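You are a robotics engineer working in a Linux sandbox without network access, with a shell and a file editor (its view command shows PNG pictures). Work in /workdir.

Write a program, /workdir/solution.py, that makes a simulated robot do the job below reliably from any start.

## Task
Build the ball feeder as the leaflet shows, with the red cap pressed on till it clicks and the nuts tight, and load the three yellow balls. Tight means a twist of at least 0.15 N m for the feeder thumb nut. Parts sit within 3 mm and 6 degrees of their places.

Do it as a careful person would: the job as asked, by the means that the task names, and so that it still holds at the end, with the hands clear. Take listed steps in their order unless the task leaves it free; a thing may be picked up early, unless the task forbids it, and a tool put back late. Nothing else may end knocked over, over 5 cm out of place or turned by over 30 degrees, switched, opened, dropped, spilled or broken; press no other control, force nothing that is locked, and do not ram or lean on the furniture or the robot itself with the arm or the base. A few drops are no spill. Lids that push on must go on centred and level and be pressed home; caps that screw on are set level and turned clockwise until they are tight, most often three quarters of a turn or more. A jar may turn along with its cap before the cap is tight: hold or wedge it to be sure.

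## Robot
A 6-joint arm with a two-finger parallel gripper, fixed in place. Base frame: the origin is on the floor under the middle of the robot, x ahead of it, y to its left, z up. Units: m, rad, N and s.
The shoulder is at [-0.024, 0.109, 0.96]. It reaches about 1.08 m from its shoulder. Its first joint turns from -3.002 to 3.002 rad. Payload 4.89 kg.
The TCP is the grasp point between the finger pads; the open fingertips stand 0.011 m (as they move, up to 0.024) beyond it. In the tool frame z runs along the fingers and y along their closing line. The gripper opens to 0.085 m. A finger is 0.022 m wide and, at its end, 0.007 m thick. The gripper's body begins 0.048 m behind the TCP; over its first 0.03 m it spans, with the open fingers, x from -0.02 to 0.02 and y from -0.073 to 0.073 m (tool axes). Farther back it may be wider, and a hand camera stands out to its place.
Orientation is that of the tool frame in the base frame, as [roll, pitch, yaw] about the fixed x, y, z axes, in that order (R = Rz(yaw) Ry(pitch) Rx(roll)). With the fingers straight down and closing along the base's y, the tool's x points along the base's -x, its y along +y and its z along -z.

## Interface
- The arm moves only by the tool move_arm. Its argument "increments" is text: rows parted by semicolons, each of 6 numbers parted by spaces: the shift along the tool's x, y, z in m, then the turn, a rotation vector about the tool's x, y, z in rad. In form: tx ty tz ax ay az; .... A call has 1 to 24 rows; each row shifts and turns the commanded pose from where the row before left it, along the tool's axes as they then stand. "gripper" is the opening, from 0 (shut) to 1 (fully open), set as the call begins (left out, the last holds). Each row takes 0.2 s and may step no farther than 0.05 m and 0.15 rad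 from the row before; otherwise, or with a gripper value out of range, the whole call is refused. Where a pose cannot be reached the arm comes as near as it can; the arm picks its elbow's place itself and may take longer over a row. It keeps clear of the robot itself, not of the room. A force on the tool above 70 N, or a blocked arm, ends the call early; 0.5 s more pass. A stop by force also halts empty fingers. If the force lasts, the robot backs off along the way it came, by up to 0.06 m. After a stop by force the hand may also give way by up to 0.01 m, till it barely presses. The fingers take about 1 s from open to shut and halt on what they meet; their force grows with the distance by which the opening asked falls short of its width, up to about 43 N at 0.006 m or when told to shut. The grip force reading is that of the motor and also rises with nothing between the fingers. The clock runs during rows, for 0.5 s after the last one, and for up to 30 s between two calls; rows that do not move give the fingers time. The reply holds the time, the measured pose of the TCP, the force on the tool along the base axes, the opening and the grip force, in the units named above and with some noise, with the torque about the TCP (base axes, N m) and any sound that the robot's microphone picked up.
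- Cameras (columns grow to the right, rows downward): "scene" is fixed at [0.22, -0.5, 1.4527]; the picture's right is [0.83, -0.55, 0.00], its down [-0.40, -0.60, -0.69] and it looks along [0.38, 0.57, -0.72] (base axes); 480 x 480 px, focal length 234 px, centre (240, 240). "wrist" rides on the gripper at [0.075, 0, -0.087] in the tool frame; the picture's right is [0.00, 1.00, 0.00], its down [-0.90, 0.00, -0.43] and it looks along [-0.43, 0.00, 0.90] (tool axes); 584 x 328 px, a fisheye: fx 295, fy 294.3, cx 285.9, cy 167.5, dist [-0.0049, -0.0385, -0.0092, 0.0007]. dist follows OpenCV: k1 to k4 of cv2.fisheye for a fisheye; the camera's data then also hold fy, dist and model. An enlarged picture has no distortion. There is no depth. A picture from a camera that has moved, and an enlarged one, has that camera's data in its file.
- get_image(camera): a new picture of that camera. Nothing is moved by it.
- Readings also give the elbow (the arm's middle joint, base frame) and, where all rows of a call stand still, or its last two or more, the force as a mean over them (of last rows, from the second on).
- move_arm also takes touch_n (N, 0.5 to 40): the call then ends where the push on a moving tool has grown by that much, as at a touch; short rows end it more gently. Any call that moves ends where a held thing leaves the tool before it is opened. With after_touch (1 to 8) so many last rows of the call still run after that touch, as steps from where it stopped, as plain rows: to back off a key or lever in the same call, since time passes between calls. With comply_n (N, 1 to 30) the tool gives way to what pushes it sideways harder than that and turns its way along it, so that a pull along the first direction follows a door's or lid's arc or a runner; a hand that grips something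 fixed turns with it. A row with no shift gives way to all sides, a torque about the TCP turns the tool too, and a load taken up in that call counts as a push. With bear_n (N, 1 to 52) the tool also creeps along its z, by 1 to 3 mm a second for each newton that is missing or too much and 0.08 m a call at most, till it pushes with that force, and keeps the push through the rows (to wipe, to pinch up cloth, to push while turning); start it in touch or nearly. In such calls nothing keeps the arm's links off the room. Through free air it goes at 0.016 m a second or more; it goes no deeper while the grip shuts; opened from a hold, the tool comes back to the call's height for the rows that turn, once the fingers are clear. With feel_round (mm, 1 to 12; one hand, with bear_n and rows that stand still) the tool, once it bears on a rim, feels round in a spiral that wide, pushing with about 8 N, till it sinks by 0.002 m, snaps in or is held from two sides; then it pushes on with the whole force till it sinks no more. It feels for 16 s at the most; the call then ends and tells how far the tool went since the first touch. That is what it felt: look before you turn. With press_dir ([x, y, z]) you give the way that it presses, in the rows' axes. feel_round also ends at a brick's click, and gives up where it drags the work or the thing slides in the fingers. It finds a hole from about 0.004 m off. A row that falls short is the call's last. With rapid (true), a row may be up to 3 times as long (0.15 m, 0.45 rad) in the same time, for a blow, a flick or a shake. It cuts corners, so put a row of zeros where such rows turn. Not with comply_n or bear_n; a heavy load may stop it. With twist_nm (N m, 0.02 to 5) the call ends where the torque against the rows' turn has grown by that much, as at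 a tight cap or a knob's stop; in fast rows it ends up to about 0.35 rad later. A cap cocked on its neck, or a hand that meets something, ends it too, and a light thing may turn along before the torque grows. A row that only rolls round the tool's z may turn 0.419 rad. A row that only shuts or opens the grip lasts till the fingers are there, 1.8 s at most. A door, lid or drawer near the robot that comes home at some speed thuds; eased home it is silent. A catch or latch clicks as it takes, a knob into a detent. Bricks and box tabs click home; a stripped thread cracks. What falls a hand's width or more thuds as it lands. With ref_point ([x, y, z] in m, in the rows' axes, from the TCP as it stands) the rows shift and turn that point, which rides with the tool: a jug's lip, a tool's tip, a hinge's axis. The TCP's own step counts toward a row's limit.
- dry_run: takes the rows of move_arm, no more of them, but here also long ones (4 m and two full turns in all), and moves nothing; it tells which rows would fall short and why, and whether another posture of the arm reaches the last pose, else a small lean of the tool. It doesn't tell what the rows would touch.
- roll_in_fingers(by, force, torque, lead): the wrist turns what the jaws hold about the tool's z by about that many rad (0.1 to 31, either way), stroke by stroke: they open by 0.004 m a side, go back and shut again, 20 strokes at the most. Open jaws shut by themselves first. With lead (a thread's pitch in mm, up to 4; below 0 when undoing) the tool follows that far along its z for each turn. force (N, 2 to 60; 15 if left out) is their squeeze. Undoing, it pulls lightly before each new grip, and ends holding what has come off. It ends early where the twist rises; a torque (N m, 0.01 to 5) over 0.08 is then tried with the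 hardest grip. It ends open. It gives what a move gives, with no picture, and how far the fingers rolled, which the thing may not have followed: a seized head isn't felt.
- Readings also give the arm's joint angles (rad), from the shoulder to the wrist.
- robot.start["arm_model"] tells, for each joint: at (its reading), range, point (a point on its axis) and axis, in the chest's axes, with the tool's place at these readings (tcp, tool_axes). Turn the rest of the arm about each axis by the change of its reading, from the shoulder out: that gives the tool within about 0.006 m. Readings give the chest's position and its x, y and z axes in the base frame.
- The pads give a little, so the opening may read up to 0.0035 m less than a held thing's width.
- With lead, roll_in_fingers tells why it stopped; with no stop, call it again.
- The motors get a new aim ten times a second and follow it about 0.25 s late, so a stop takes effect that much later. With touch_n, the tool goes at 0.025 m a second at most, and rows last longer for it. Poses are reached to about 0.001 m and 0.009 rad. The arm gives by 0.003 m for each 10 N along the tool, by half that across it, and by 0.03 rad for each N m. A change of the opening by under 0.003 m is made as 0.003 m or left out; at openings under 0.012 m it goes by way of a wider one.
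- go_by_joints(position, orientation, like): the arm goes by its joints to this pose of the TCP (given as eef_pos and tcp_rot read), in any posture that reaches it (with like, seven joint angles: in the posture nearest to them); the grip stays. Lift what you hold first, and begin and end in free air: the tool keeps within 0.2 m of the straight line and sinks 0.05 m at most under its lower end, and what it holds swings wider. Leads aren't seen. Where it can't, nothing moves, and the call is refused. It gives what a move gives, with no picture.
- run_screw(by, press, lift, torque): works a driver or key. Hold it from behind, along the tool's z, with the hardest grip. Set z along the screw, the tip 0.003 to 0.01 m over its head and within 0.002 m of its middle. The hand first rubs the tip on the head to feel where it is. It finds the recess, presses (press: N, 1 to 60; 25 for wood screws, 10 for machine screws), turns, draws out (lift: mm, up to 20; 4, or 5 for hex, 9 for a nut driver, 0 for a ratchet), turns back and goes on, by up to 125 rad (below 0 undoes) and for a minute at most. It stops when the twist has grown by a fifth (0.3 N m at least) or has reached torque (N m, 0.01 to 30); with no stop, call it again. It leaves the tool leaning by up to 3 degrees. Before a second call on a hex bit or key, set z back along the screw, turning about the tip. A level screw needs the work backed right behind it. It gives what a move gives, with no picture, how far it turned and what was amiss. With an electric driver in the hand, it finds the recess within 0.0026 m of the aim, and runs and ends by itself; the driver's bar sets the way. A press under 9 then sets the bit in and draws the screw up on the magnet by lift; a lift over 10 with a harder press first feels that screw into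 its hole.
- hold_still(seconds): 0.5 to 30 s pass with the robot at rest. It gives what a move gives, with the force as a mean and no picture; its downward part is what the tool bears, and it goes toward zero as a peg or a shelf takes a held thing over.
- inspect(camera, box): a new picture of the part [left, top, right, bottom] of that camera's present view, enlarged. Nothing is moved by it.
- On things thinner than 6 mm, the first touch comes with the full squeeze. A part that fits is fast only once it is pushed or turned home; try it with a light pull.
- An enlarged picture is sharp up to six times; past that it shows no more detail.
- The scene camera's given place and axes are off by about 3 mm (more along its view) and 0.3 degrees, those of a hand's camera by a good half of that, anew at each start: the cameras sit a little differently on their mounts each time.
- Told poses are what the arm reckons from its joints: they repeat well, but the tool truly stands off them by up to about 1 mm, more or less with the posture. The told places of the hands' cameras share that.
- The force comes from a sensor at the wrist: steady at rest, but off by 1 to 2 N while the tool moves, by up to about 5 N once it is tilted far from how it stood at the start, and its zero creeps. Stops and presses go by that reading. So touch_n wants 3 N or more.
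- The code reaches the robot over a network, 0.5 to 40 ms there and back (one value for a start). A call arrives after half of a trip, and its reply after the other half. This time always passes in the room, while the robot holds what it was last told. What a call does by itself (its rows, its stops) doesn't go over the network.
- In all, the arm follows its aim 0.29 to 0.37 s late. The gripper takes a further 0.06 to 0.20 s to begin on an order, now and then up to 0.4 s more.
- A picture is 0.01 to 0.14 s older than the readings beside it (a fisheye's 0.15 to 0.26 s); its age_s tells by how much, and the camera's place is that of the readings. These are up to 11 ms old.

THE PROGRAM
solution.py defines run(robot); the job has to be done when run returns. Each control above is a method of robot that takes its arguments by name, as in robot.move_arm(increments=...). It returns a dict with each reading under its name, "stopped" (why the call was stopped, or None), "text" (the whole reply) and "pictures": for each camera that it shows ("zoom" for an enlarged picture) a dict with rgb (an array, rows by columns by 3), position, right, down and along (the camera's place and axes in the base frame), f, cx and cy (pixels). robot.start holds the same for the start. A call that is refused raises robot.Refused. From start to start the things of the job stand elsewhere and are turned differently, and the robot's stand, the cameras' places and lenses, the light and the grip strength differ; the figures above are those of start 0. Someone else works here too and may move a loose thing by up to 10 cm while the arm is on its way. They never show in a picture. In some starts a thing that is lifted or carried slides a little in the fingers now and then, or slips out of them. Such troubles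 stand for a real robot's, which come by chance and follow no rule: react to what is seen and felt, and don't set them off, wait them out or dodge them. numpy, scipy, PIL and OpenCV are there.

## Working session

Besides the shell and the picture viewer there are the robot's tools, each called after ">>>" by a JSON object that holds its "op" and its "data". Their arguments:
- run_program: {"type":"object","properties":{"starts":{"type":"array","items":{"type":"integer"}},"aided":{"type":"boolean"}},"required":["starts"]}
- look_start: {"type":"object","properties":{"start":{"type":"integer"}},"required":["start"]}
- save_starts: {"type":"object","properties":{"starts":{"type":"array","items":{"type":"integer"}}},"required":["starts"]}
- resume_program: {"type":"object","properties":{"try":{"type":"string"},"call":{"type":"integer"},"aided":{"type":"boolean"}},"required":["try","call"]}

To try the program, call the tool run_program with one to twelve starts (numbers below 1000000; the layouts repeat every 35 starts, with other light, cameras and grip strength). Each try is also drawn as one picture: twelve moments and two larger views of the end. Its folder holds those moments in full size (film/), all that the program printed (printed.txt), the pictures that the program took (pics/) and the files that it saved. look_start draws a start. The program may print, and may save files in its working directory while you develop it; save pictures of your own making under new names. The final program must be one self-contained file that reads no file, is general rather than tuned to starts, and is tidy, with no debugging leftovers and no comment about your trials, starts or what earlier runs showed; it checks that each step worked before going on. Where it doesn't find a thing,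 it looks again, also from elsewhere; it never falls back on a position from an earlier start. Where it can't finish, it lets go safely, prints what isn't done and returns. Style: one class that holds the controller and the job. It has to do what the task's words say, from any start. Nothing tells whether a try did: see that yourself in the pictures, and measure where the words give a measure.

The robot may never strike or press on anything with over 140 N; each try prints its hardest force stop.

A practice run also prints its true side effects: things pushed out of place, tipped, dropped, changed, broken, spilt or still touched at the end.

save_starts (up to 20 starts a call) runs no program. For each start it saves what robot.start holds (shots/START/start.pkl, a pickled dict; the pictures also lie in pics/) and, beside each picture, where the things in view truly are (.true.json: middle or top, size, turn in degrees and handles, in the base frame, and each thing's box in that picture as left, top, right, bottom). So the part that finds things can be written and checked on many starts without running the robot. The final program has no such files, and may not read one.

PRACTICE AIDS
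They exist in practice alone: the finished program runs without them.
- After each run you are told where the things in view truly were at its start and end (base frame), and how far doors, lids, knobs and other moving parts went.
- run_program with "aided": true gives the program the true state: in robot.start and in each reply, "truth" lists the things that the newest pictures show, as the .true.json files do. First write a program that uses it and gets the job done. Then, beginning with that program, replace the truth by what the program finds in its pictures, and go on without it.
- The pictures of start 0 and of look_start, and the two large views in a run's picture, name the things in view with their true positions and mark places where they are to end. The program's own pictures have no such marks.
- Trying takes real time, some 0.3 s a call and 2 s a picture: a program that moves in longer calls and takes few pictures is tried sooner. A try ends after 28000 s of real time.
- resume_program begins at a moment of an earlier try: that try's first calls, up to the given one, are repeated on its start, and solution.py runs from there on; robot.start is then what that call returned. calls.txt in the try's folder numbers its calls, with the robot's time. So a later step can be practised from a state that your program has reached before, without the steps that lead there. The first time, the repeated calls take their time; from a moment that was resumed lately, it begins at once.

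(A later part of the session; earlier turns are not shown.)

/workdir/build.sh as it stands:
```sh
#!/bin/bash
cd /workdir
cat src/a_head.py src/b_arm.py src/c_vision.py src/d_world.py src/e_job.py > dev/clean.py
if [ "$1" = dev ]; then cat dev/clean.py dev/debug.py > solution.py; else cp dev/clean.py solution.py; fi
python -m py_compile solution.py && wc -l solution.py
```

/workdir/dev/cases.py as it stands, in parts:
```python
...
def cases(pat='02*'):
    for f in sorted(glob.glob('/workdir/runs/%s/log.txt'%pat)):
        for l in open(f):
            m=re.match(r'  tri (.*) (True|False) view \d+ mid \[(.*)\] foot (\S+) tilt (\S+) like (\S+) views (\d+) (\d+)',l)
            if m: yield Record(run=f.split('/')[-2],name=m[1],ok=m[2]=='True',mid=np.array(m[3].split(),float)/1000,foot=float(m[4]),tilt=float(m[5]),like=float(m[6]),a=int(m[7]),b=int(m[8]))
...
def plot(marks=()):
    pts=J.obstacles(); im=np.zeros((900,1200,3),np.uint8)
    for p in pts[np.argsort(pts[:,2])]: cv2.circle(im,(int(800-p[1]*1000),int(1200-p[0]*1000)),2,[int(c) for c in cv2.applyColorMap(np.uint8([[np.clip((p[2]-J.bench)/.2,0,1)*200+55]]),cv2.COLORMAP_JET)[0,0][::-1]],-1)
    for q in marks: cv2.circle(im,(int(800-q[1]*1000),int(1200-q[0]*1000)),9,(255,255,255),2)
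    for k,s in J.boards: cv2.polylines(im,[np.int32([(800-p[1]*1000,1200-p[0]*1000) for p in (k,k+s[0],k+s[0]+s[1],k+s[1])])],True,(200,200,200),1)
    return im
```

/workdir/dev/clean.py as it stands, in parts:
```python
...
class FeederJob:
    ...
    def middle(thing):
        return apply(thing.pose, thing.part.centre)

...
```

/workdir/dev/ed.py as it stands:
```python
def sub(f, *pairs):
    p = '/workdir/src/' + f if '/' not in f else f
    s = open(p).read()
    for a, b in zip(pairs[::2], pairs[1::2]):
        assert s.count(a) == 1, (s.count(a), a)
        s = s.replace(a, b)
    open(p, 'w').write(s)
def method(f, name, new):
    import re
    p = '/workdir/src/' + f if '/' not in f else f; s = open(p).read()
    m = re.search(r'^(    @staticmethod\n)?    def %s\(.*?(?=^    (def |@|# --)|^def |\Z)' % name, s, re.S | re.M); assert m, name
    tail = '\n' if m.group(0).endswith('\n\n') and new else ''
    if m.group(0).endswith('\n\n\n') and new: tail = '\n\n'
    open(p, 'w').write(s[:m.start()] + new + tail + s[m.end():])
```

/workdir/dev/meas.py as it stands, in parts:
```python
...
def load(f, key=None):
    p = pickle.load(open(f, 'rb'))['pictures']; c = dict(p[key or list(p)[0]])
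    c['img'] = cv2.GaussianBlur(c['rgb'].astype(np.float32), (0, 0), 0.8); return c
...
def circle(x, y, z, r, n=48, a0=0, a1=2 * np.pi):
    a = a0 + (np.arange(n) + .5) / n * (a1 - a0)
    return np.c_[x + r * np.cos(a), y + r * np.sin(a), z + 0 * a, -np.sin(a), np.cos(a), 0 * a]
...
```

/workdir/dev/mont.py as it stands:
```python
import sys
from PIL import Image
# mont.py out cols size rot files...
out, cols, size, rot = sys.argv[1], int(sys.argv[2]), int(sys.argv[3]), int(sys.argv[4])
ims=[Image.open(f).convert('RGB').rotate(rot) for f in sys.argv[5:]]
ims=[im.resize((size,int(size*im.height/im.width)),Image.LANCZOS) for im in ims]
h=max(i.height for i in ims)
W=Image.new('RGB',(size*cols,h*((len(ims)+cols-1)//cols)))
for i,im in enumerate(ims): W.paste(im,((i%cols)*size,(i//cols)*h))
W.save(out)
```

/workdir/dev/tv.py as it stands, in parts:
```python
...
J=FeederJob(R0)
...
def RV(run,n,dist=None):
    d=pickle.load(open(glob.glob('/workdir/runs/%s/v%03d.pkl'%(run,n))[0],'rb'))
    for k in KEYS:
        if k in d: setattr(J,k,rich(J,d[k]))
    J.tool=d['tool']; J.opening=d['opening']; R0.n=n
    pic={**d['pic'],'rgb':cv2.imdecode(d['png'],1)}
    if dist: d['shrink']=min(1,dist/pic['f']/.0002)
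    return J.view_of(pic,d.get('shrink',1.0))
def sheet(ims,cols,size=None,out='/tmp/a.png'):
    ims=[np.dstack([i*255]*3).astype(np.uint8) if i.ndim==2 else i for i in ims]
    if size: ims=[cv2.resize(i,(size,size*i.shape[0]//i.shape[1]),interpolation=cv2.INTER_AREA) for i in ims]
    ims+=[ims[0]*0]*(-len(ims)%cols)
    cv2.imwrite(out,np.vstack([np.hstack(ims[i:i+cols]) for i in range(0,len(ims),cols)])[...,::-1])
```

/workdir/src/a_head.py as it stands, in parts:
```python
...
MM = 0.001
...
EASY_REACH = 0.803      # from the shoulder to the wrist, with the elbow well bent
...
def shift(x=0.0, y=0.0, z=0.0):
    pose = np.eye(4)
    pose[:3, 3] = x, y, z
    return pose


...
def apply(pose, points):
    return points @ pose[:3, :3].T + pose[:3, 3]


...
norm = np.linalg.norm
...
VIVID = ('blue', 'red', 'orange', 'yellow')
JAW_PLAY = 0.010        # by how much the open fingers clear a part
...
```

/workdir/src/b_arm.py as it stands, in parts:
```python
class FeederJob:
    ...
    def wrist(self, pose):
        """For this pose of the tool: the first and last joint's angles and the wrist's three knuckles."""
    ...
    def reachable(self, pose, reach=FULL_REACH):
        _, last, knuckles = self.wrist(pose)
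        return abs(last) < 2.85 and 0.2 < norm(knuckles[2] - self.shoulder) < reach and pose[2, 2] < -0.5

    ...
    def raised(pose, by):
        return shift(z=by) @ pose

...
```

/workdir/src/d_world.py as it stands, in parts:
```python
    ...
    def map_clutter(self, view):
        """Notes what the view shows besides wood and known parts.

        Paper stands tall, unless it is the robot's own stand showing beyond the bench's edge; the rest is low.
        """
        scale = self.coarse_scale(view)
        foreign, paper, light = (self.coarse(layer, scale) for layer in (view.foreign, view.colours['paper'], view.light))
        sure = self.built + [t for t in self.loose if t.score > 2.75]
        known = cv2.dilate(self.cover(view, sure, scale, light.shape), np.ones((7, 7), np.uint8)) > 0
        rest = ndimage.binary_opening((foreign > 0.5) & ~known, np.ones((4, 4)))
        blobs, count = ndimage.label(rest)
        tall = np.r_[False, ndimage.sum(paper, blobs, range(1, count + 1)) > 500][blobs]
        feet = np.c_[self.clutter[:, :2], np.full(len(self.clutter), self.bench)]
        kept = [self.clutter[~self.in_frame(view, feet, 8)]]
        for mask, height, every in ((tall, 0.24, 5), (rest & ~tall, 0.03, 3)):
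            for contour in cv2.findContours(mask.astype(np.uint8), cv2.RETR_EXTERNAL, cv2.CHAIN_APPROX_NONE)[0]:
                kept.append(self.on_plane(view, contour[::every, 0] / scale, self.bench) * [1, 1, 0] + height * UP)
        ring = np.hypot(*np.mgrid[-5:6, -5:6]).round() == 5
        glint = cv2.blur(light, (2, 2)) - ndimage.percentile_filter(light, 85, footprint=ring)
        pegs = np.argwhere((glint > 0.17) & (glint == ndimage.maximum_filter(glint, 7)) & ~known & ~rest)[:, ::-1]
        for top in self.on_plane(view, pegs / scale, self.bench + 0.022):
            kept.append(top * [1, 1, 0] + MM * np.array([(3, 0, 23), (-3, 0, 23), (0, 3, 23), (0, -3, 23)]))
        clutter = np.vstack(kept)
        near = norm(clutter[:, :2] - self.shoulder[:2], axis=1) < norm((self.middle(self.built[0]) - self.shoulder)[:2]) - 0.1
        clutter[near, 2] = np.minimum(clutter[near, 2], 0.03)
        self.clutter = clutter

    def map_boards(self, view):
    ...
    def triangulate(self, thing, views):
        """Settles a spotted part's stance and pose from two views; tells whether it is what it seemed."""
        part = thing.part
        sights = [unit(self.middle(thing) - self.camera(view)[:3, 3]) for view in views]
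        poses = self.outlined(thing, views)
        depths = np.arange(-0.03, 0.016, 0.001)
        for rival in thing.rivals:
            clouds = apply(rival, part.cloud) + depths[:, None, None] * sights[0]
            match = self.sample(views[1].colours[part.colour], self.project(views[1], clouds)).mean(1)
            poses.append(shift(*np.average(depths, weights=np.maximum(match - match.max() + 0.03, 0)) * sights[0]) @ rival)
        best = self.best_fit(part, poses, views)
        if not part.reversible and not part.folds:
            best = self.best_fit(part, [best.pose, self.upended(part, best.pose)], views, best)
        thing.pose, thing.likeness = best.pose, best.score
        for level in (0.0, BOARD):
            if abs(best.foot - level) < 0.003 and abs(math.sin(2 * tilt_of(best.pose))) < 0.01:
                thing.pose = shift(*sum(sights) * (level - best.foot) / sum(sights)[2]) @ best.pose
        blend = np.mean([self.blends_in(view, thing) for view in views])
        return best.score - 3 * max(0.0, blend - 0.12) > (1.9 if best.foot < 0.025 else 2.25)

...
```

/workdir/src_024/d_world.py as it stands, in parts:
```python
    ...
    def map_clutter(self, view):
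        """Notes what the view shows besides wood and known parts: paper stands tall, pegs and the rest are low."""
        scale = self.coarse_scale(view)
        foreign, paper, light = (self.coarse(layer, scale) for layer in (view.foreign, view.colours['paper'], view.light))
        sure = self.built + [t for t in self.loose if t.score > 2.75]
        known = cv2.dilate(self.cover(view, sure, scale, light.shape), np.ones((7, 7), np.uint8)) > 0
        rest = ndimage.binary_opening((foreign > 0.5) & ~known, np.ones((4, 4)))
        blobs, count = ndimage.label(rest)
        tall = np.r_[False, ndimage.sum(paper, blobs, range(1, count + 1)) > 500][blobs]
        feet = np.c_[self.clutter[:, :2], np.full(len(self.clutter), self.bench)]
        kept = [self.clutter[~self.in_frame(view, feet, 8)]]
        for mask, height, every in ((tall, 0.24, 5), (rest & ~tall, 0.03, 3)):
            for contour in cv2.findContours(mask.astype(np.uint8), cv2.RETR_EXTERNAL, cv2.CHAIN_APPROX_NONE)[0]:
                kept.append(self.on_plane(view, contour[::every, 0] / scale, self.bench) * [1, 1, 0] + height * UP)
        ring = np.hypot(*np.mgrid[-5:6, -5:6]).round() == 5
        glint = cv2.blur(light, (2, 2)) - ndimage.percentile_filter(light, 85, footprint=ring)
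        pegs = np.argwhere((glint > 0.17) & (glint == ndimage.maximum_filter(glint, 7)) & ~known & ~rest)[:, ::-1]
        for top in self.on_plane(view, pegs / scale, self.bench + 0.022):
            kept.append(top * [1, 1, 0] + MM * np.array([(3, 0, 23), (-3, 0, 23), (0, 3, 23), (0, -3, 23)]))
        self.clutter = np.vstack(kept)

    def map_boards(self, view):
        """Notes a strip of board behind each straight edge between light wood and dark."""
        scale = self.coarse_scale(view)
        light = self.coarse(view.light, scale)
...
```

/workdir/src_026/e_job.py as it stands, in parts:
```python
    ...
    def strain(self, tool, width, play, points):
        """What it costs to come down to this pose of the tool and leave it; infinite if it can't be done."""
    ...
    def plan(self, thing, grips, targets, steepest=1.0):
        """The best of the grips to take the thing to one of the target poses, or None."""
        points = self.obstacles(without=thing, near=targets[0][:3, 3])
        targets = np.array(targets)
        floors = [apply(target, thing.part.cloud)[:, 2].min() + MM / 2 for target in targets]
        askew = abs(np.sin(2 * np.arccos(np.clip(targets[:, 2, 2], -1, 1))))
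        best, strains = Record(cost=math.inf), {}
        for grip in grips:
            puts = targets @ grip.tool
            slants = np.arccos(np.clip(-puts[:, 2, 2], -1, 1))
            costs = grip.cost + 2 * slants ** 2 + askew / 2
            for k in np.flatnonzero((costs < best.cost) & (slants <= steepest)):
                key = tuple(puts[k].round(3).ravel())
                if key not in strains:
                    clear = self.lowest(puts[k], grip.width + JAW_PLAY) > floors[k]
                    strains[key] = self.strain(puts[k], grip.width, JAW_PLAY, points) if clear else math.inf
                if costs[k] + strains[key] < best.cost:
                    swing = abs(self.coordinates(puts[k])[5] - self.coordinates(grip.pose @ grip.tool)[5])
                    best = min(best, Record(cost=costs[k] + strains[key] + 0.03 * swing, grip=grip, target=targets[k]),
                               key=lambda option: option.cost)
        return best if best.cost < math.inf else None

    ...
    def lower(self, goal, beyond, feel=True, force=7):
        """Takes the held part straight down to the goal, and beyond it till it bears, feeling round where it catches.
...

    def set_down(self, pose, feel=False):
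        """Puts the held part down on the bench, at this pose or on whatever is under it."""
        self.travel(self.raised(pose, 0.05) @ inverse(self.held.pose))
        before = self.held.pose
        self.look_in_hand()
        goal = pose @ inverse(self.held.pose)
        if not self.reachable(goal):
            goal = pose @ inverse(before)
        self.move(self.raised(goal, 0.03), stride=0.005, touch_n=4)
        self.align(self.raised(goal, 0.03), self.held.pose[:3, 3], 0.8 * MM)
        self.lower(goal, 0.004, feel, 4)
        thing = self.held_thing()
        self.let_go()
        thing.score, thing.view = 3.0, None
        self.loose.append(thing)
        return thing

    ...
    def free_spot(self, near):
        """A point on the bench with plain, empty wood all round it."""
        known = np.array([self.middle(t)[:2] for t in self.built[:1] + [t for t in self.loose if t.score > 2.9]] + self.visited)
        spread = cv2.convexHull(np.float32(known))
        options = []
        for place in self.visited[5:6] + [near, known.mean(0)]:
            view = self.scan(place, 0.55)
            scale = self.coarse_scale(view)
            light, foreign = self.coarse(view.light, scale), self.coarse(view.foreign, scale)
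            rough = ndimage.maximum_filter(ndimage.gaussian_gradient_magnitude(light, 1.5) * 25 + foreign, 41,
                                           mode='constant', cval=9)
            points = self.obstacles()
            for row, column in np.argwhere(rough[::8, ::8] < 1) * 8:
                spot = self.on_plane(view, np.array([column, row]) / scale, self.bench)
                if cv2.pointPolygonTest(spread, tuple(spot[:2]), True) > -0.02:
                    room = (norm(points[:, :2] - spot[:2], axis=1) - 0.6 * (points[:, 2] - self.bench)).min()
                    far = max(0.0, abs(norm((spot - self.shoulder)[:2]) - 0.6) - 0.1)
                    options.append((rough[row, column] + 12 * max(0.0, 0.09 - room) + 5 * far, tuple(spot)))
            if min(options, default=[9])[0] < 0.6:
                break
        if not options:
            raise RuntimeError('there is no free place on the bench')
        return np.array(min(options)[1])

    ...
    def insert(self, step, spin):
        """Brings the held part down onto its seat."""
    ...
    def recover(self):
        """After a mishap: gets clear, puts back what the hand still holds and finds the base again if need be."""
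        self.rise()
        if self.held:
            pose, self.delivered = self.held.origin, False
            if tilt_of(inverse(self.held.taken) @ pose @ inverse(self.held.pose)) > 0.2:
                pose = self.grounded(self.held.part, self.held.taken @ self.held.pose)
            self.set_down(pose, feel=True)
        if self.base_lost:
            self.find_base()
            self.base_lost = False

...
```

```bash
cd /workdir && python3 - <<'E'
import sys; sys.path.insert(0,'dev')
from ed import *
method('src/e_job.py','strain','''    def strain(self, tool, width, play, points, stretch=False):
        """What it costs to come down to this pose of the tool and leave it; infinite if it can't be done.

        A hand that may not lean is allowed the arm's full stretch.
        """
        way = [tool, tool @ shift(z=-0.03), self.raised(tool @ shift(z=-0.03), 0.06)]
        high = self.raised(tool, max(0.0, self.bench + 0.24 - tool[2, 3]))
        gap = min(self.gap(tool, width, points, play=play), 0.03)
        if gap < 1.5 * MM or not (self.reachable(self.raised(tool, 0.014)) if stretch else
                                  all(self.reachable(pose, EASY_REACH) for pose in way + [high])):
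            return math.inf
        gap = min(gap, *(self.gap(pose, width + play, points) for pose in way[1:]))
        if gap < 1.5 * MM:
            return math.inf
        return 3 * max(0.0, 1 - gap / 0.008) ** 2 + 0.3 * (1 - gap / 0.03) + 0.05 * abs(self.wrist(tool)[1])
''')
sub('src/e_job.py',"strains[key] = self.strain(puts[k], grip.width, JAW_PLAY, points) if clear else math.inf",
"strains[key] = self.strain(puts[k], grip.width, JAW_PLAY, points, steepest < 0.1) if clear else math.inf")
sub('src/d_world.py',"> (1.9 if best.foot < 0.025 else 2.25)","> (1.9 if best.foot < 0.011 else part.proof + 0.6)")
E
grep -n "proof" src/c_vision.py; sed -n '/def spot/,$p' src/c_vision.py; cat dev/tv.py
```

```text
59:                      proof=1.45 if colour == 'clear' else 1.65,
    def spot(self, view, names):
        """The loose parts of these names that the view shows, each with its rivals in other stances."""
        scale = self.coarse_scale(view)
        foreign = self.coarse(view.foreign, scale)
        feeder = np.full(foreign.shape, '', 'U20')
        for thing in self.built:
            feeder[self.cover(view, [thing], scale, foreign.shape) > 0] = thing.part.colour
        foreign *= feeder == ''
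        options = []
        for part in (self.parts[name] for name in names):
            paint = self.coarse(view.colours[part.colour], scale)
            if part.colour not in VIVID:
                paint *= np.isin(feeder, ['', 'grey', 'orange'] if part.name in self.strays else [''])
            paint *= feeder != part.colour
            known = [Record(part=part, pose=t.pose, merit=0.5) for t in self.loose if t.part is part and t.score > 2.9]
            for thing in self.guesses(view, part, paint, scale) + known:
                share = self.fit([thing], [view], [0.005, 0.005, 0.005, 0.08, 0.08, 0.15], (9, 6, 4, 2.5, 2))
                thing.shown = self.visible(view, apply(thing.pose, part.cloud), []).mean()
                if share > 0.35 and thing.shown > 0.45:
                    thing.mask = self.cover(view, [thing], scale, foreign.shape)
                    thing.score = (thing.merit + self.likeness(view, thing) + 0.05 * (tilt_of(thing.pose) < 0.4)
                                   - 1.5 * max(0.0, foreign[self.around(thing.mask)].mean() - 0.35))
                    options.append(thing)
        options.sort(key=lambda thing: -thing.score)
        found, taken = [], np.zeros(foreign.shape, bool)
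        for thing in (option for option in options if option.score > 2.4):
            if taken[thing.mask > 0].mean() < 0.35:
                taken |= thing.mask > 0
                thing.view = view
                thing.rivals = [t.pose for t in options if t.part is thing.part and t.score > thing.score - 0.7
                                and norm(self.middle(t) - self.middle(thing)) < 0.4 * thing.part.size]
                found.append(thing)
        return found
import sys,time; sys.path.insert(0,'/workdir/dev')
from data import *
import os; os.makedirs('/tmp/w',exist_ok=True); os.chdir('/tmp/w')
exec(open('/workdir/dev/clean.py').read()+open('/workdir/dev/debug.py').read())
class R0: start=pickle.load(open('/workdir/shots/0/start.pkl','rb')); n=0
J=FeederJob(R0)
def V(s,n):
    d=pickle.load(open(f'{rundir(s)}/{n}.pkl','rb')); a=d['arm']; J.tool=shift(*a['eef_pos']); J.tool[:3,:3]=Rotation.from_euler('xyz',a['tcp_rot']).as_matrix()
    return J.view_of(d['pictures']['zoom'])
def RV(run,n,dist=None):
    d=pickle.load(open(glob.glob('/workdir/runs/%s/v%03d.pkl'%(run,n))[0],'rb'))
    for k in KEYS:
        if k in d: setattr(J,k,rich(J,d[k]))
    J.tool=d['tool']; J.opening=d['opening']; R0.n=n
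    pic={**d['pic'],'rgb':cv2.imdecode(d['png'],1)}
    if dist: d['shrink']=min(1,dist/pic['f']/.0002)
    return J.view_of(pic,d.get('shrink',1.0))
def sheet(ims,cols,size=None,out='/tmp/a.png'):
    ims=[np.dstack([i*255]*3).astype(np.uint8) if i.ndim==2 else i for i in ims]
    if size: ims=[cv2.resize(i,(size,size*i.shape[0]//i.shape[1]),interpolation=cv2.INTER_AREA) for i in ims]
    ims+=[ims[0]*0]*(-len(ims)%cols)
    cv2.imwrite(out,np.vstack([np.hstack(ims[i:i+cols]) for i in range(0,len(ims),cols)])[...,::-1])
```

```bash
cd /workdir && cat > /tmp/q.py <<'E'
exec(open('/workdir/dev/cases.py').read())
for c in cases('02[3-6]*'):
    if c.foot>10.5 or not c.ok: print(c.run,c.name,c.ok,c.mid*1000,c.foot,c.tilt,c.like,'proof %.2f'%J.parts[c.name].proof,c.a,c.b)
E
python3 /tmp/q.py | awk '!($2=="ball" && $3=="True")' | cut -c1-130 | head -70
```

```text
023_start89 nut False [281.69 129.48 765.28] 13.6 90.0 1.68 proof 1.65 434 436
024_start22 cap True [750.23 172.56 758.57] 11.5 180.0 2.93 proof 1.65 515 517
024_start22 nut True [803.05 206.59 849.46] 95.7 128.8 2.0 proof 1.65 803 805
024_start22 nut True [802.38 206.5  851.87] 98.0 132.8 2.05 proof 1.65 823 825
024_start22 nut False [788.73 207.3  883.65] 130.5 144.0 1.85 proof 1.65 829 831
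024_start22 nut False [ 457.65 -190.34  763.78] 11.6 90.0 1.53 proof 1.65 851 853
024_start26 short spacer True [775.   364.03 760.19] 12.8 90.0 2.58 proof 1.65 350 352
026_start22 motor False [1033.88  462.04  768.09] 5.6 84.9 1.83 proof 1.65 70 72
026_start22 motor False [793.28 270.03 790.16] 27.5 82.9 1.86 proof 1.65 105 107
026_start22 motor False [1032.31  465.17  766.53] 2.6 82.8 1.8 proof 1.65 120 122
026_start22 motor False [721.52 413.19 835.69] 76.8 90.6 1.16 proof 1.65 125 127
026_start22 motor True [794.58 250.16 800.17] 20.1 0.0 2.09 proof 1.65 130 132
026_start22 motor False [828.21 334.57 772.6 ] -10.5 9.4 0.67 proof 1.65 143 145
026_start22 motor False [817.77 255.89 773.62] 12.7 89.2 1.84 proof 1.65 148 150
026_start22 motor True [800.88 254.76 795.98] 14.9 2.8 2.02 proof 1.65 153 155
026_start22 motor True [801.02 254.79 797.41] 16.1 3.5 2.01 proof 1.65 162 164
026_start22 motor False [736.74 210.43 770.91] 8.3 83.6 1.63 proof 1.65 171 173
026_start22 motor True [800.82 255.03 796.94] 15.6 3.7 1.93 proof 1.65 176 178
026_start22 motor False [744.89 213.66 780.42] 0.3 0.0 1.7 proof 1.65 185 187
026_start22 motor False [744.19 213.81 780.42] 0.3 0.0 1.69 proof 1.65 190 192
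026_start22 motor False [800.57 254.75 795.33] 15.2 0.0 1.88 proof 1.65 195 197
026_start22 motor False [744.64 213.63 780.42] 0.3 0.0 1.66 proof 1.65 200 202
026_start22 motor False [799.27 253.39 796.85] 16.8 0.0 1.85 proof 1.65 205 207
026_start22 motor False [800.84 254.6  795.48] 15.4 0.0 1.89 proof 1.65 210 212
026_start24 nut True [ 707.07 -126.81  760.2 ] 12.1 0.0 2.57 proof 1.65 1576 1578
```

```bash
cd /workdir && ./build.sh dev >/dev/null; grep -E "^(STEP|MISHAP|END|Trace)|  (plan|spot|tri|lower|scan|takes)" runs/026_start22/log.txt | head -30 | cut -c1-190; cat > /tmp/q.py <<'E'
exec(open('/workdir/dev/cases.py').read())
ims=[]
for run,n in (('026_start22',57),('026_start27',277),('026_start27',350),('026_start27',440)):
    fs=sorted(int(f[-7:-4]) for f in glob.glob('/workdir/runs/%s/v???.pkl'%run)); n=min(fs,key=lambda k:abs(k-n))
    RV(run,n); ims.append(plot())
sheet(ims,2,800)
E
python3 /tmp/q.py
```

```text
  scan 19 3.3s long spacer 3.81, nut 3.78, ball 3.78, ball 3.75, long spacer 3.74, collar 3.72, chute 3.70, short spacer 3.69, nut 3.68, short spacer 3.65, cap 3.59, long spacer 3.53, ball 3
  scan 21 7.1s long spacer 3.72, cap 3.58, long spacer 3.58, short spacer 3.36, top deck 3.16, tube 2.94, tube 2.74, motor 2.71, motor 2.42
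  scan 23 6.1s top deck 3.58, motor 3.50, lower deck 3.49, pocket disc 3.43, motor 3.12, motor 2.42
STEP 0 chute after call 23 wall 96
  scan 25 2.5s ball 3.79, chute 3.79, ball 3.68, nut 3.56, nut 2.64, motor 2.63
  tri chute True view 27 mid [643.91 -10.27 764.42] foot 8.2 tilt 0.0 like 2.77 views 25 27 1.7s
  takes chute {} 21 0.1s
  plan chute 0.0s cost 0.70 width 50 play 10 firm 1.00 low 22.0 take [  6.29   4.94 -51.88] put [-0.2   7.92  0.88] to tilt 0
  lower left -0.0
STEP 1 motor after call 51 wall 175
  scan 54 1.3s motor 3.21, collar 2.59
  tri motor True view 56 mid [839.65 636.09 788.42] foot 8.3 tilt 0.0 like 2.45 views 54 56 0.9s
  takes motor {} 0 0.1s
  scan 59 2.6s top deck 3.51, pocket disc 3.51, motor 3.40, nut 2.48
  scan 62 2.8s cap 3.83, ball 3.81, short spacer 3.72, long spacer 3.68, collar 3.66, long spacer 3.63, short spacer 3.56, long spacer 3.50, short spacer 3.47, nut 3.36, long spacer 3.20, tu
  spot [635.6  180.22 740.42]
  scan 64 2.0s motor 3.39, tube 2.63
  tri motor True view 66 mid [839.83 636.1  788.42] foot 8.3 tilt 0.0 like 2.50 views 64 66 0.8s
  takes motor {'snug': True} 0 0.3s
  takes motor {'snug': True} 0 1.3s
  takes motor {'snug': True} 0 0.2s
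  takes motor {'snug': True} 0 1.0s
MISHAP the fingers can not get at the motor
STEP 1 motor after call 67 wall 222
  scan 70 4.7s motor 2.45, motor 2.43
  tri motor False view 72 mid [1033.88  462.04  768.09] foot 5.6 tilt 84.9 like 1.83 views 70 72 0.7s
  scan 75 5.1s 
  scan 77 1.1s motor 3.52
  tri motor True view 79 mid [839.75 635.93 788.42] foot 8.3 tilt 0.0 like 2.59 views 77 79 0.9s
  takes motor {} 0 0.1s
```

View /tmp/a.png

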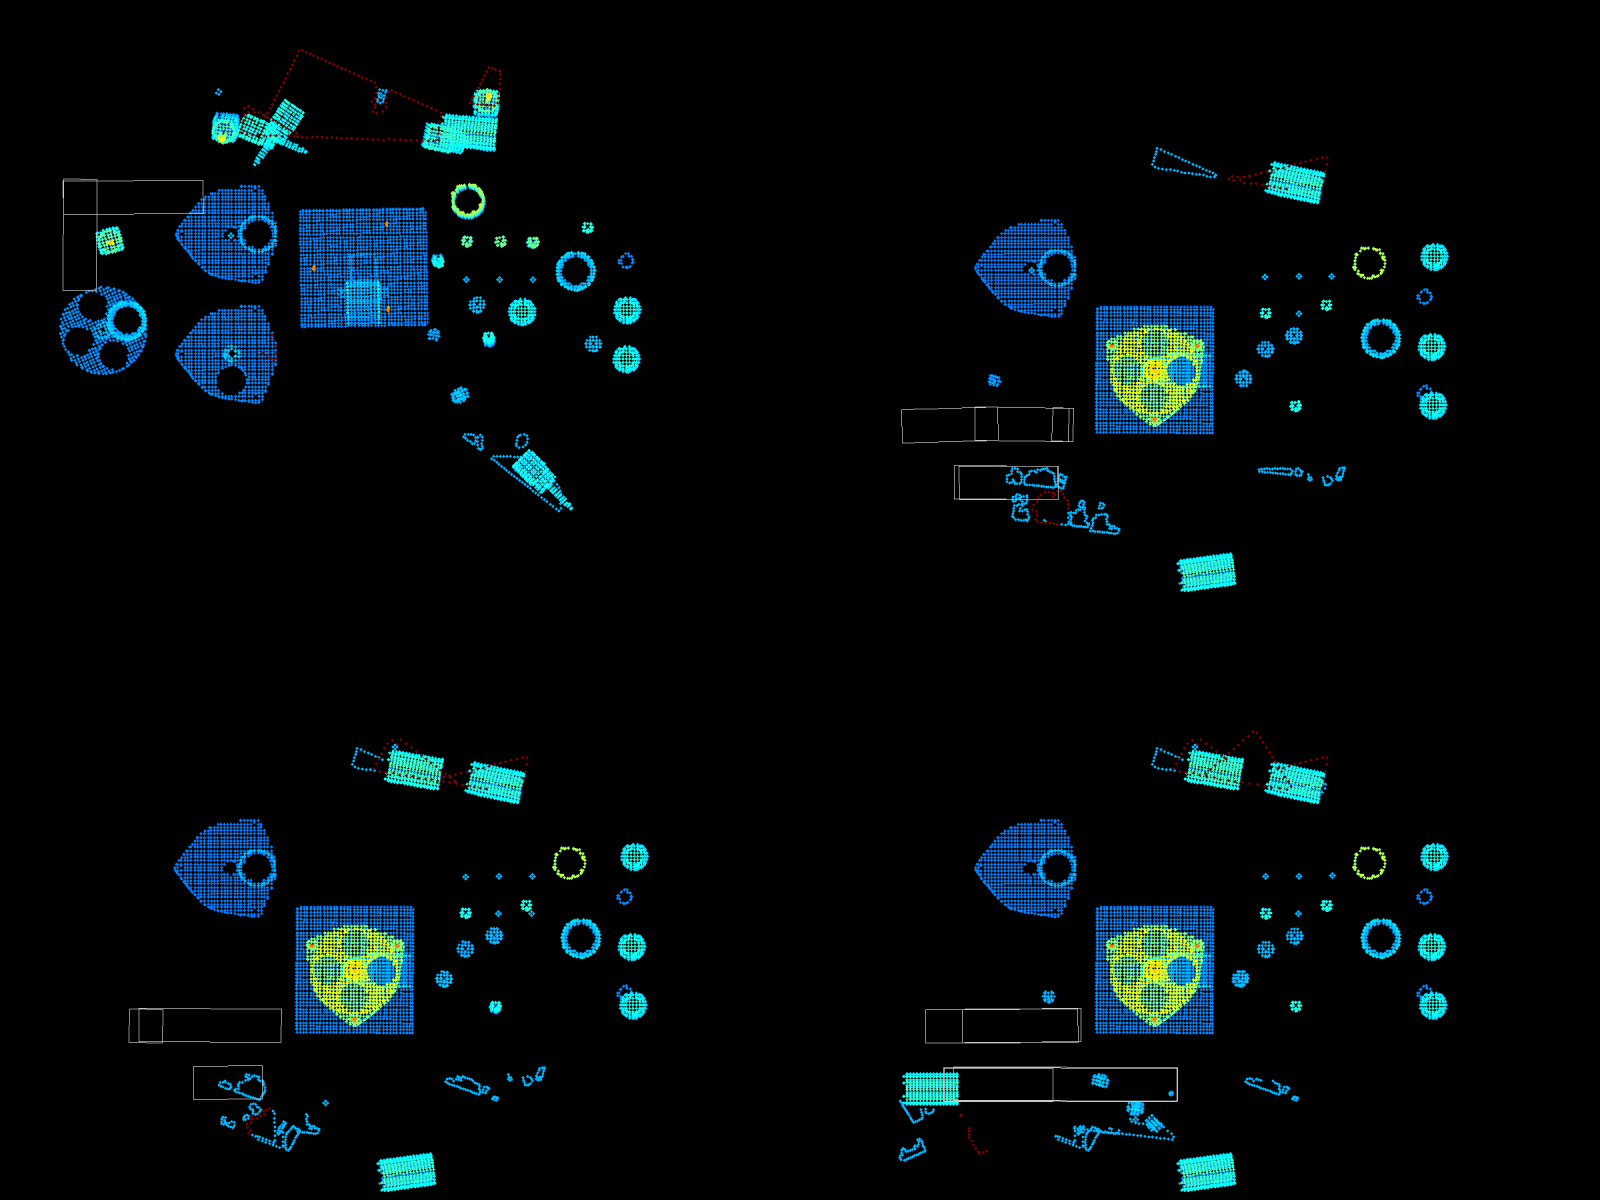

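```bash
cd /workdir && cat > /tmp/q.py <<'E'
import pickle,glob,numpy as np,cv2
ims=[]
fs=sorted(glob.glob('/workdir/runs/02[1-6]_start*/'))
seen=set()
for f in fs:
    n=int(f.split('start')[1].strip('/').split('_')[0])
    if n%35 in seen: continue
    st=sorted(glob.glob(f+'state_*.pkl'),key=lambda s:int(s.split('_')[-1][:-4]))
    if len(st)<3: continue
    seen.add(n%35)
    im=np.zeros((250,400,3),np.uint8)
    for s in st[:14]:
        d=pickle.load(open(s,'rb')); b=d['built'][0]['pose'][:3,3]
        for p in d['clutter']:
            if p[2]>.1: cv2.circle(im,(int(200-(p[1]-b[1])*300),int(140-(p[0]-b[0])*300)),1,(0,0,255),-1)
    d=pickle.load(open(st[0],'rb'))
    for t in d['loose']:
        if t['score']>3.2: p=t['pose'][:3,3]; cv2.circle(im,(int(200-(p[1]-b[1])*300),int(140-(p[0]-b[0])*300)),3,(0,255,0),-1)
    cv2.circle(im,(200,140),25,(255,255,255),1); cv2.putText(im,str(n),(5,20),0,.6,(255,255,255)); cv2.rectangle(im,(0,0),(399,249),(90,90,90)); ims.append(im)
ims+=[ims[0]*0]*(-len(ims)%4)
cv2.imwrite('/tmp/a.png',np.vstack([np.hstack(ims[i:i+4]) for i in range(0,len(ims),4)]))
E
python3 /tmp/q.py
```

```text
(no output)
```

View /tmp/a.png

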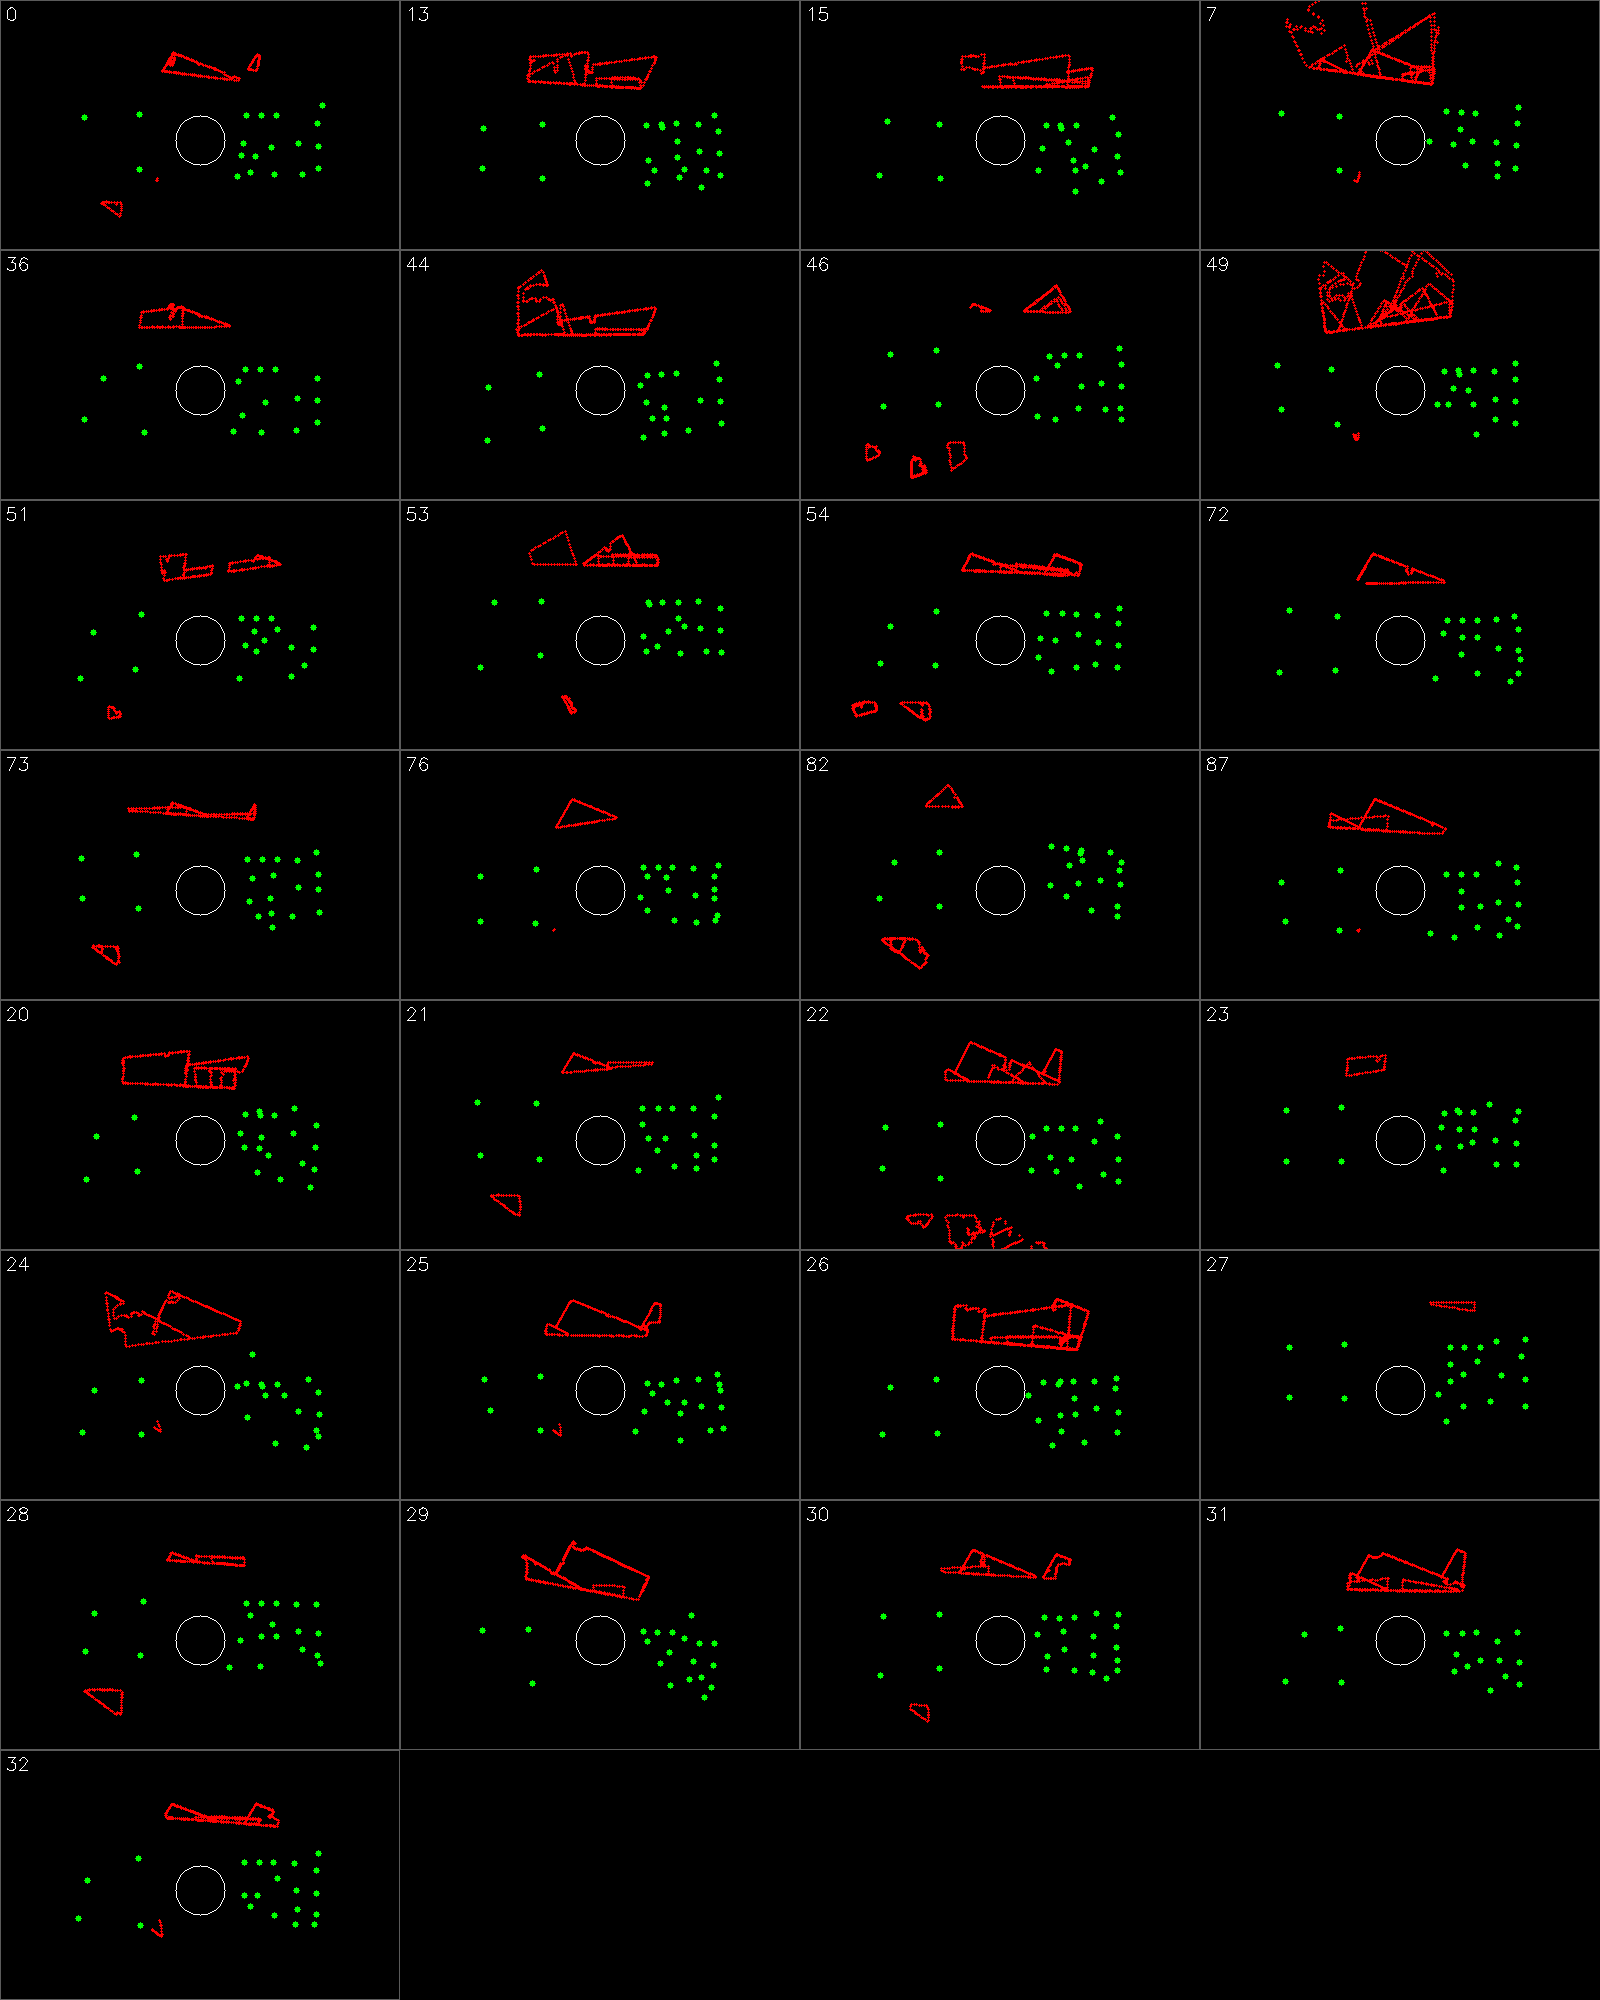

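```bash
cd /workdir && python3 - <<'E'
import sys; sys.path.insert(0,'dev')
from ed import *
sub('src/d_world.py','''        Paper stands tall, unless it is the robot's own stand showing beyond the bench's edge; the rest is low.
''','''        Paper behind the base is the leaflet, which stands tall, unless it is a light part's face; the rest is low.
''','''        clutter = np.vstack(kept)
        near = norm(clutter[:, :2] - self.shoulder[:2], axis=1) < norm((self.middle(self.built[0]) - self.shoulder)[:2]) - 0.1
        clutter[near, 2] = np.minimum(clutter[near, 2], 0.03)
        self.clutter = clutter
''','''        self.clutter = np.vstack(kept)
        plates = np.vstack([apply(t.pose, t.part.cloud)[:, :2] for t in sure if t.part.size > 0.11])
        low = (self.clutter[:, 0] < self.middle(self.built[0])[0] + 0.05) | (cdist(self.clutter[:, :2], plates).min(1) < 0.012)
        self.clutter[low, 2] = np.minimum(self.clutter[low, 2], 0.03)
''')
sub('src/e_job.py','''    def set_down(self, pose, feel=False):
        """Puts the held part down on the bench, at this pose or on whatever is under it."""
''','''    def set_down(self, pose, back=False):
        """Puts the held part down on the bench, at this pose or on whatever is under it.

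        Unless it goes back to where it came from, it is let go only once it is felt to bear.
        """
''','''        self.lower(goal, 0.004, feel, 4)
''','''        if self.lower(goal, 0.004 if back else 0.012, back, 4) < -0.011 and not back:
            raise RuntimeError('there is nothing under the part')
''','self.set_down(pose, feel=True)','self.set_down(pose, back=True)',
'''        known = np.array([self.middle(t)[:2] for t in self.built[:1] + [t for t in self.loose if t.score > 2.9]] + self.visited)
''','''        sure = [t for t in self.loose if t.score > 2.9 and t.part.colour in VIVID]
        known = np.array([self.middle(t)[:2] for t in self.built[:1] + sure] + self.visited + [near[:2]])
''')
E
grep -n "visited" src/*.py; dev/show.sh 026_start29 509 556 1 | head -90
```

```text
src/b_arm.py:24:        self.visited = []                   # the places that parts were taken from
src/e_job.py:177:        self.visited.append(self.middle(thing)[:2])
src/e_job.py:268:        known = np.array([self.middle(t)[:2] for t in self.built[:1] + sure] + self.visited + [near[:2]])
src/e_job.py:271:        for place in self.visited[5:6] + [near, known.mean(0)]:
   #509 t958 move  n=11 p=[652.2 326.6 924.1] F=[0.0, 0.7, -0.1] w=34.0 g=0  
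STEP 12 nut after call 509 wall 1319
   #510 t959 move  n=1 p=[652.1 326.5 934.8] F=[-0.5, 0.8, -0.4] w=34.0 g=0  
   #511 t963 move {'gripper': 1.0} n=16 p=[ 810.5    1.6 1062.7] F=[-0.1, 1.6, 0.3] w=85.3 g=0  
  scan 512 0.7s collar 3.86, nut 3.76, nut 3.70
   #513 t966 move {'gripper': 1.0} n=9 p=[824.9  90.1 913.3] F=[2.1, 2.4, 0.0] w=85.3 g=0  
  tri nut True view 514 mid [822.15   5.68 756.28] foot 8.2 tilt 0.0 like 2.88 views 512 514 1.5s
  takes nut {} 384 3.0s
   #515 t972 move  n=2 p=[825.2  90.1 941.7] F=[1.4, 2.5, -0.2] w=85.3 g=0  
   #516 t975 move {'gripper': 1.0} n=13 p=[ 793.5   78.7 1200.5] F=[0.2, 1.7, -1.3] w=85.3 g=0  
  scan 517 1.3s nut 3.74, nut 3.71, tube 3.14, tube 2.45, tube 2.43
   #518 t978 move  n=1 p=[ 793.3   78.8 1202.7] F=[0.1, 1.1, -0.6] w=85.3 g=0  
   #519 t979 move {'gripper': 1.0} n=6 p=[ 776.9   -1.6 1209. ] F=[0.2, 1.8, 0.0] w=85.3 g=0  
  scan 520 0.9s ball 3.88, nut 3.84, ball 3.77, ball 3.76, collar 3.73, nut 3.71, ball ring 3.56, tube 2.92
  spot [712.35  72.17 740.28]
   #521 t983 move {'gripper': 1.0} n=9 p=[ 810.     1.7 1062.4] F=[0.6, 1.1, 0.5] w=85.3 g=0  
  scan 522 0.7s collar 3.88, nut 3.78, nut 3.70
   #523 t986 move {'gripper': 1.0} n=9 p=[825.2  89.6 915.8] F=[1.5, 3.1, 0.4] w=85.3 g=0  
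  tri nut True view 524 mid [822.15   5.53 756.28] foot 8.2 tilt 0.0 like 2.86 views 522 524 1.7s
  takes nut {'snug': True} 1070 7.9s
  plan nut 0.3s cost 0.16 width 24 play 10 firm 1.00 low 12.0 take [-0.   -0.   51.34] put [ 0. -0.  0.] to tilt 0
   #525 t997 move  n=1 p=[825.4  89.4 933.2] F=[1.6, 2.0, 0.1] w=85.3 g=0  
   #526 t1000 move {'gripper': 0.39} n=12 p=[820.8   4.5 852.2] F=[0.8, 0.4, 0.3] w=34.0 g=0  
   #527 t1003 move {'touch_n': 5} n=13 p=[820.8   4.4 803. ] F=[-0.7, 0.9, 0.7] w=34.0 g=0  
  fit confirm nut view 528 share 0.58 like 2.53 moved [-0.13  0.02  0.  ] [ 0.   0.  -0.1] 
   #529 t1004 move  n=1 p=[822.    6.6 803.3] F=[-0.4, 1.0, 0.2] w=34.0 g=0  
   #530 t1005 move  n=1 p=[822.1   5.1 803.1] F=[-0.4, 1.9, 0.3] w=34.0 g=0  
  align 2 calls, miss [-0.17  0.39  0.09] [-2.05  3.76  0.68]
   #531 t1007 move {'touch_n': 4} n=9 p=[822.6   5.  776.6] F=[0.1, 0.6, 1.2] w=34.0 g=0  
   #532 t1013 move {'gripper': 0.0} n=2 p=[822.9   4.8 777. ] F=[0.7, -0.8, 2.2] w=28.0 g=29  
   #533 t1014 move {'gripper': 0.39} n=2 p=[822.1   5.3 777.1] F=[-0.5, 0.5, 1.1] w=33.2 g=0  
   #534 t1015 move  n=3 p=[821.7   5.2 802.8] F=[-0.5, 1.1, 0.3] w=33.2 g=0  
MISHAP the fingers did not close on the nut
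   #535 t1018 move  n=11 p=[821.7   5.  923.9] F=[-0.4, 1.3, -0.2] w=33.2 g=0  
STEP 12 nut after call 535 wall 1386
   #536 t1019 move  n=2 p=[821.6   5.1 951.9] F=[-0.2, 0.8, 0.8] w=33.2 g=0  
   #537 t1022 move {'gripper': 1.0} n=8 p=[ 815.3   -5.  1063.7] F=[0.7, 1.5, 0.9] w=85.3 g=0  
  scan 538 0.7s collar 3.92, nut 3.81, nut 3.78
   #539 t1025 move {'gripper': 1.0} n=9 p=[765.5  71.3 915.9] F=[0.3, 3.7, -0.6] w=85.3 g=0  
  tri nut True view 540 mid [820.95   7.3  756.28] foot 8.2 tilt 0.0 like 2.86 views 538 540 1.5s
  takes nut {} 380 3.4s
   #541 t1031 move  n=2 p=[765.4  71.2 944.7] F=[0.7, 4.1, -1.1] w=85.3 g=0  
   #542 t1034 move {'gripper': 1.0} n=13 p=[ 811.2   49.9 1203.2] F=[-0.2, 1.6, 0.4] w=85.3 g=0  
  scan 543 1.0s nut 3.77, nut 3.72, tube 2.71, tube 2.70
  spot [706.85  31.37 740.28]
   #544 t1037 move {'gripper': 1.0} n=8 p=[ 813.3   -3.6 1063.4] F=[-0.1, 1.3, 0.6] w=85.3 g=0  
  scan 545 0.7s collar 3.90, nut 3.78, nut 3.74
   #546 t1040 move {'gripper': 1.0} n=9 p=[765.4  70.8 917.8] F=[1.1, 4.1, -0.8] w=85.3 g=0  
  tri nut True view 547 mid [820.96   7.32 756.28] foot 8.2 tilt 0.0 like 2.84 views 545 547 1.7s
  takes nut {'snug': True} 1131 8.0s
  plan nut 0.3s cost 0.15 width 24 play 10 firm 1.00 low 12.0 take [-0.   -0.   59.82] put [ 0.  0. -0.] to tilt 0
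   #548 t1051 move  n=1 p=[765.1  70.7 934.8] F=[0.5, 3.5, -0.7] w=85.3 g=0  
   #549 t1053 move {'gripper': 0.39} n=7 p=[820.6   6.7 853.3] F=[-0.3, 2.0, 0.0] w=33.6 g=0  
   #550 t1056 move {'touch_n': 5} n=13 p=[820.8   6.8 803.9] F=[0.1, 1.2, 0.9] w=33.6 g=0  
  fit confirm nut view 551 share 0.56 like 2.50 moved [-0.38  0.1   0.  ] [ 0.    0.   -0.17] 
  align 0 calls, miss [-0.19  0.6  -0.71] [-0.75 -1.35 -0.51]
   #552 t1059 move {'touch_n': 4} n=9 p=[821.    6.6 778. ] F=[-0.1, 0.6, 0.5] w=33.6 g=0  
   #553 t1065 move {'gripper': 0.0} n=2 p=[820.6   6.6 777.5] F=[-0.1, 1.1, 0.4] w=27.6 g=29  
   #554 t1066 move {'gripper': 0.39} n=2 p=[820.6   6.6 777.6] F=[0.2, 1.1, 0.4] w=33.6 g=0  
   #555 t1067 move  n=3 p=[820.6   6.6 804. ] F=[0.2, 1.7, 0.2] w=33.6 g=0  
MISHAP the fingers did not close on the nut
   #556 t1070 move  n=11 p=[820.5   6.7 924.8] F=[0.3, 1.5, 0.0] w=33.6 g=0  
STEP 12 nut after call 556 wall 1444
```

```bash
cd /workdir && R=runs/026_start29; python3 dev/mont.py /tmp/a.png 3 500 0 $R/d522_*.jpg $R/d524_*.jpg $R/d528_*.jpg $R/d545_*.jpg $R/d547_*.jpg $R/d551_*.jpg
```

```text
(no output)
```

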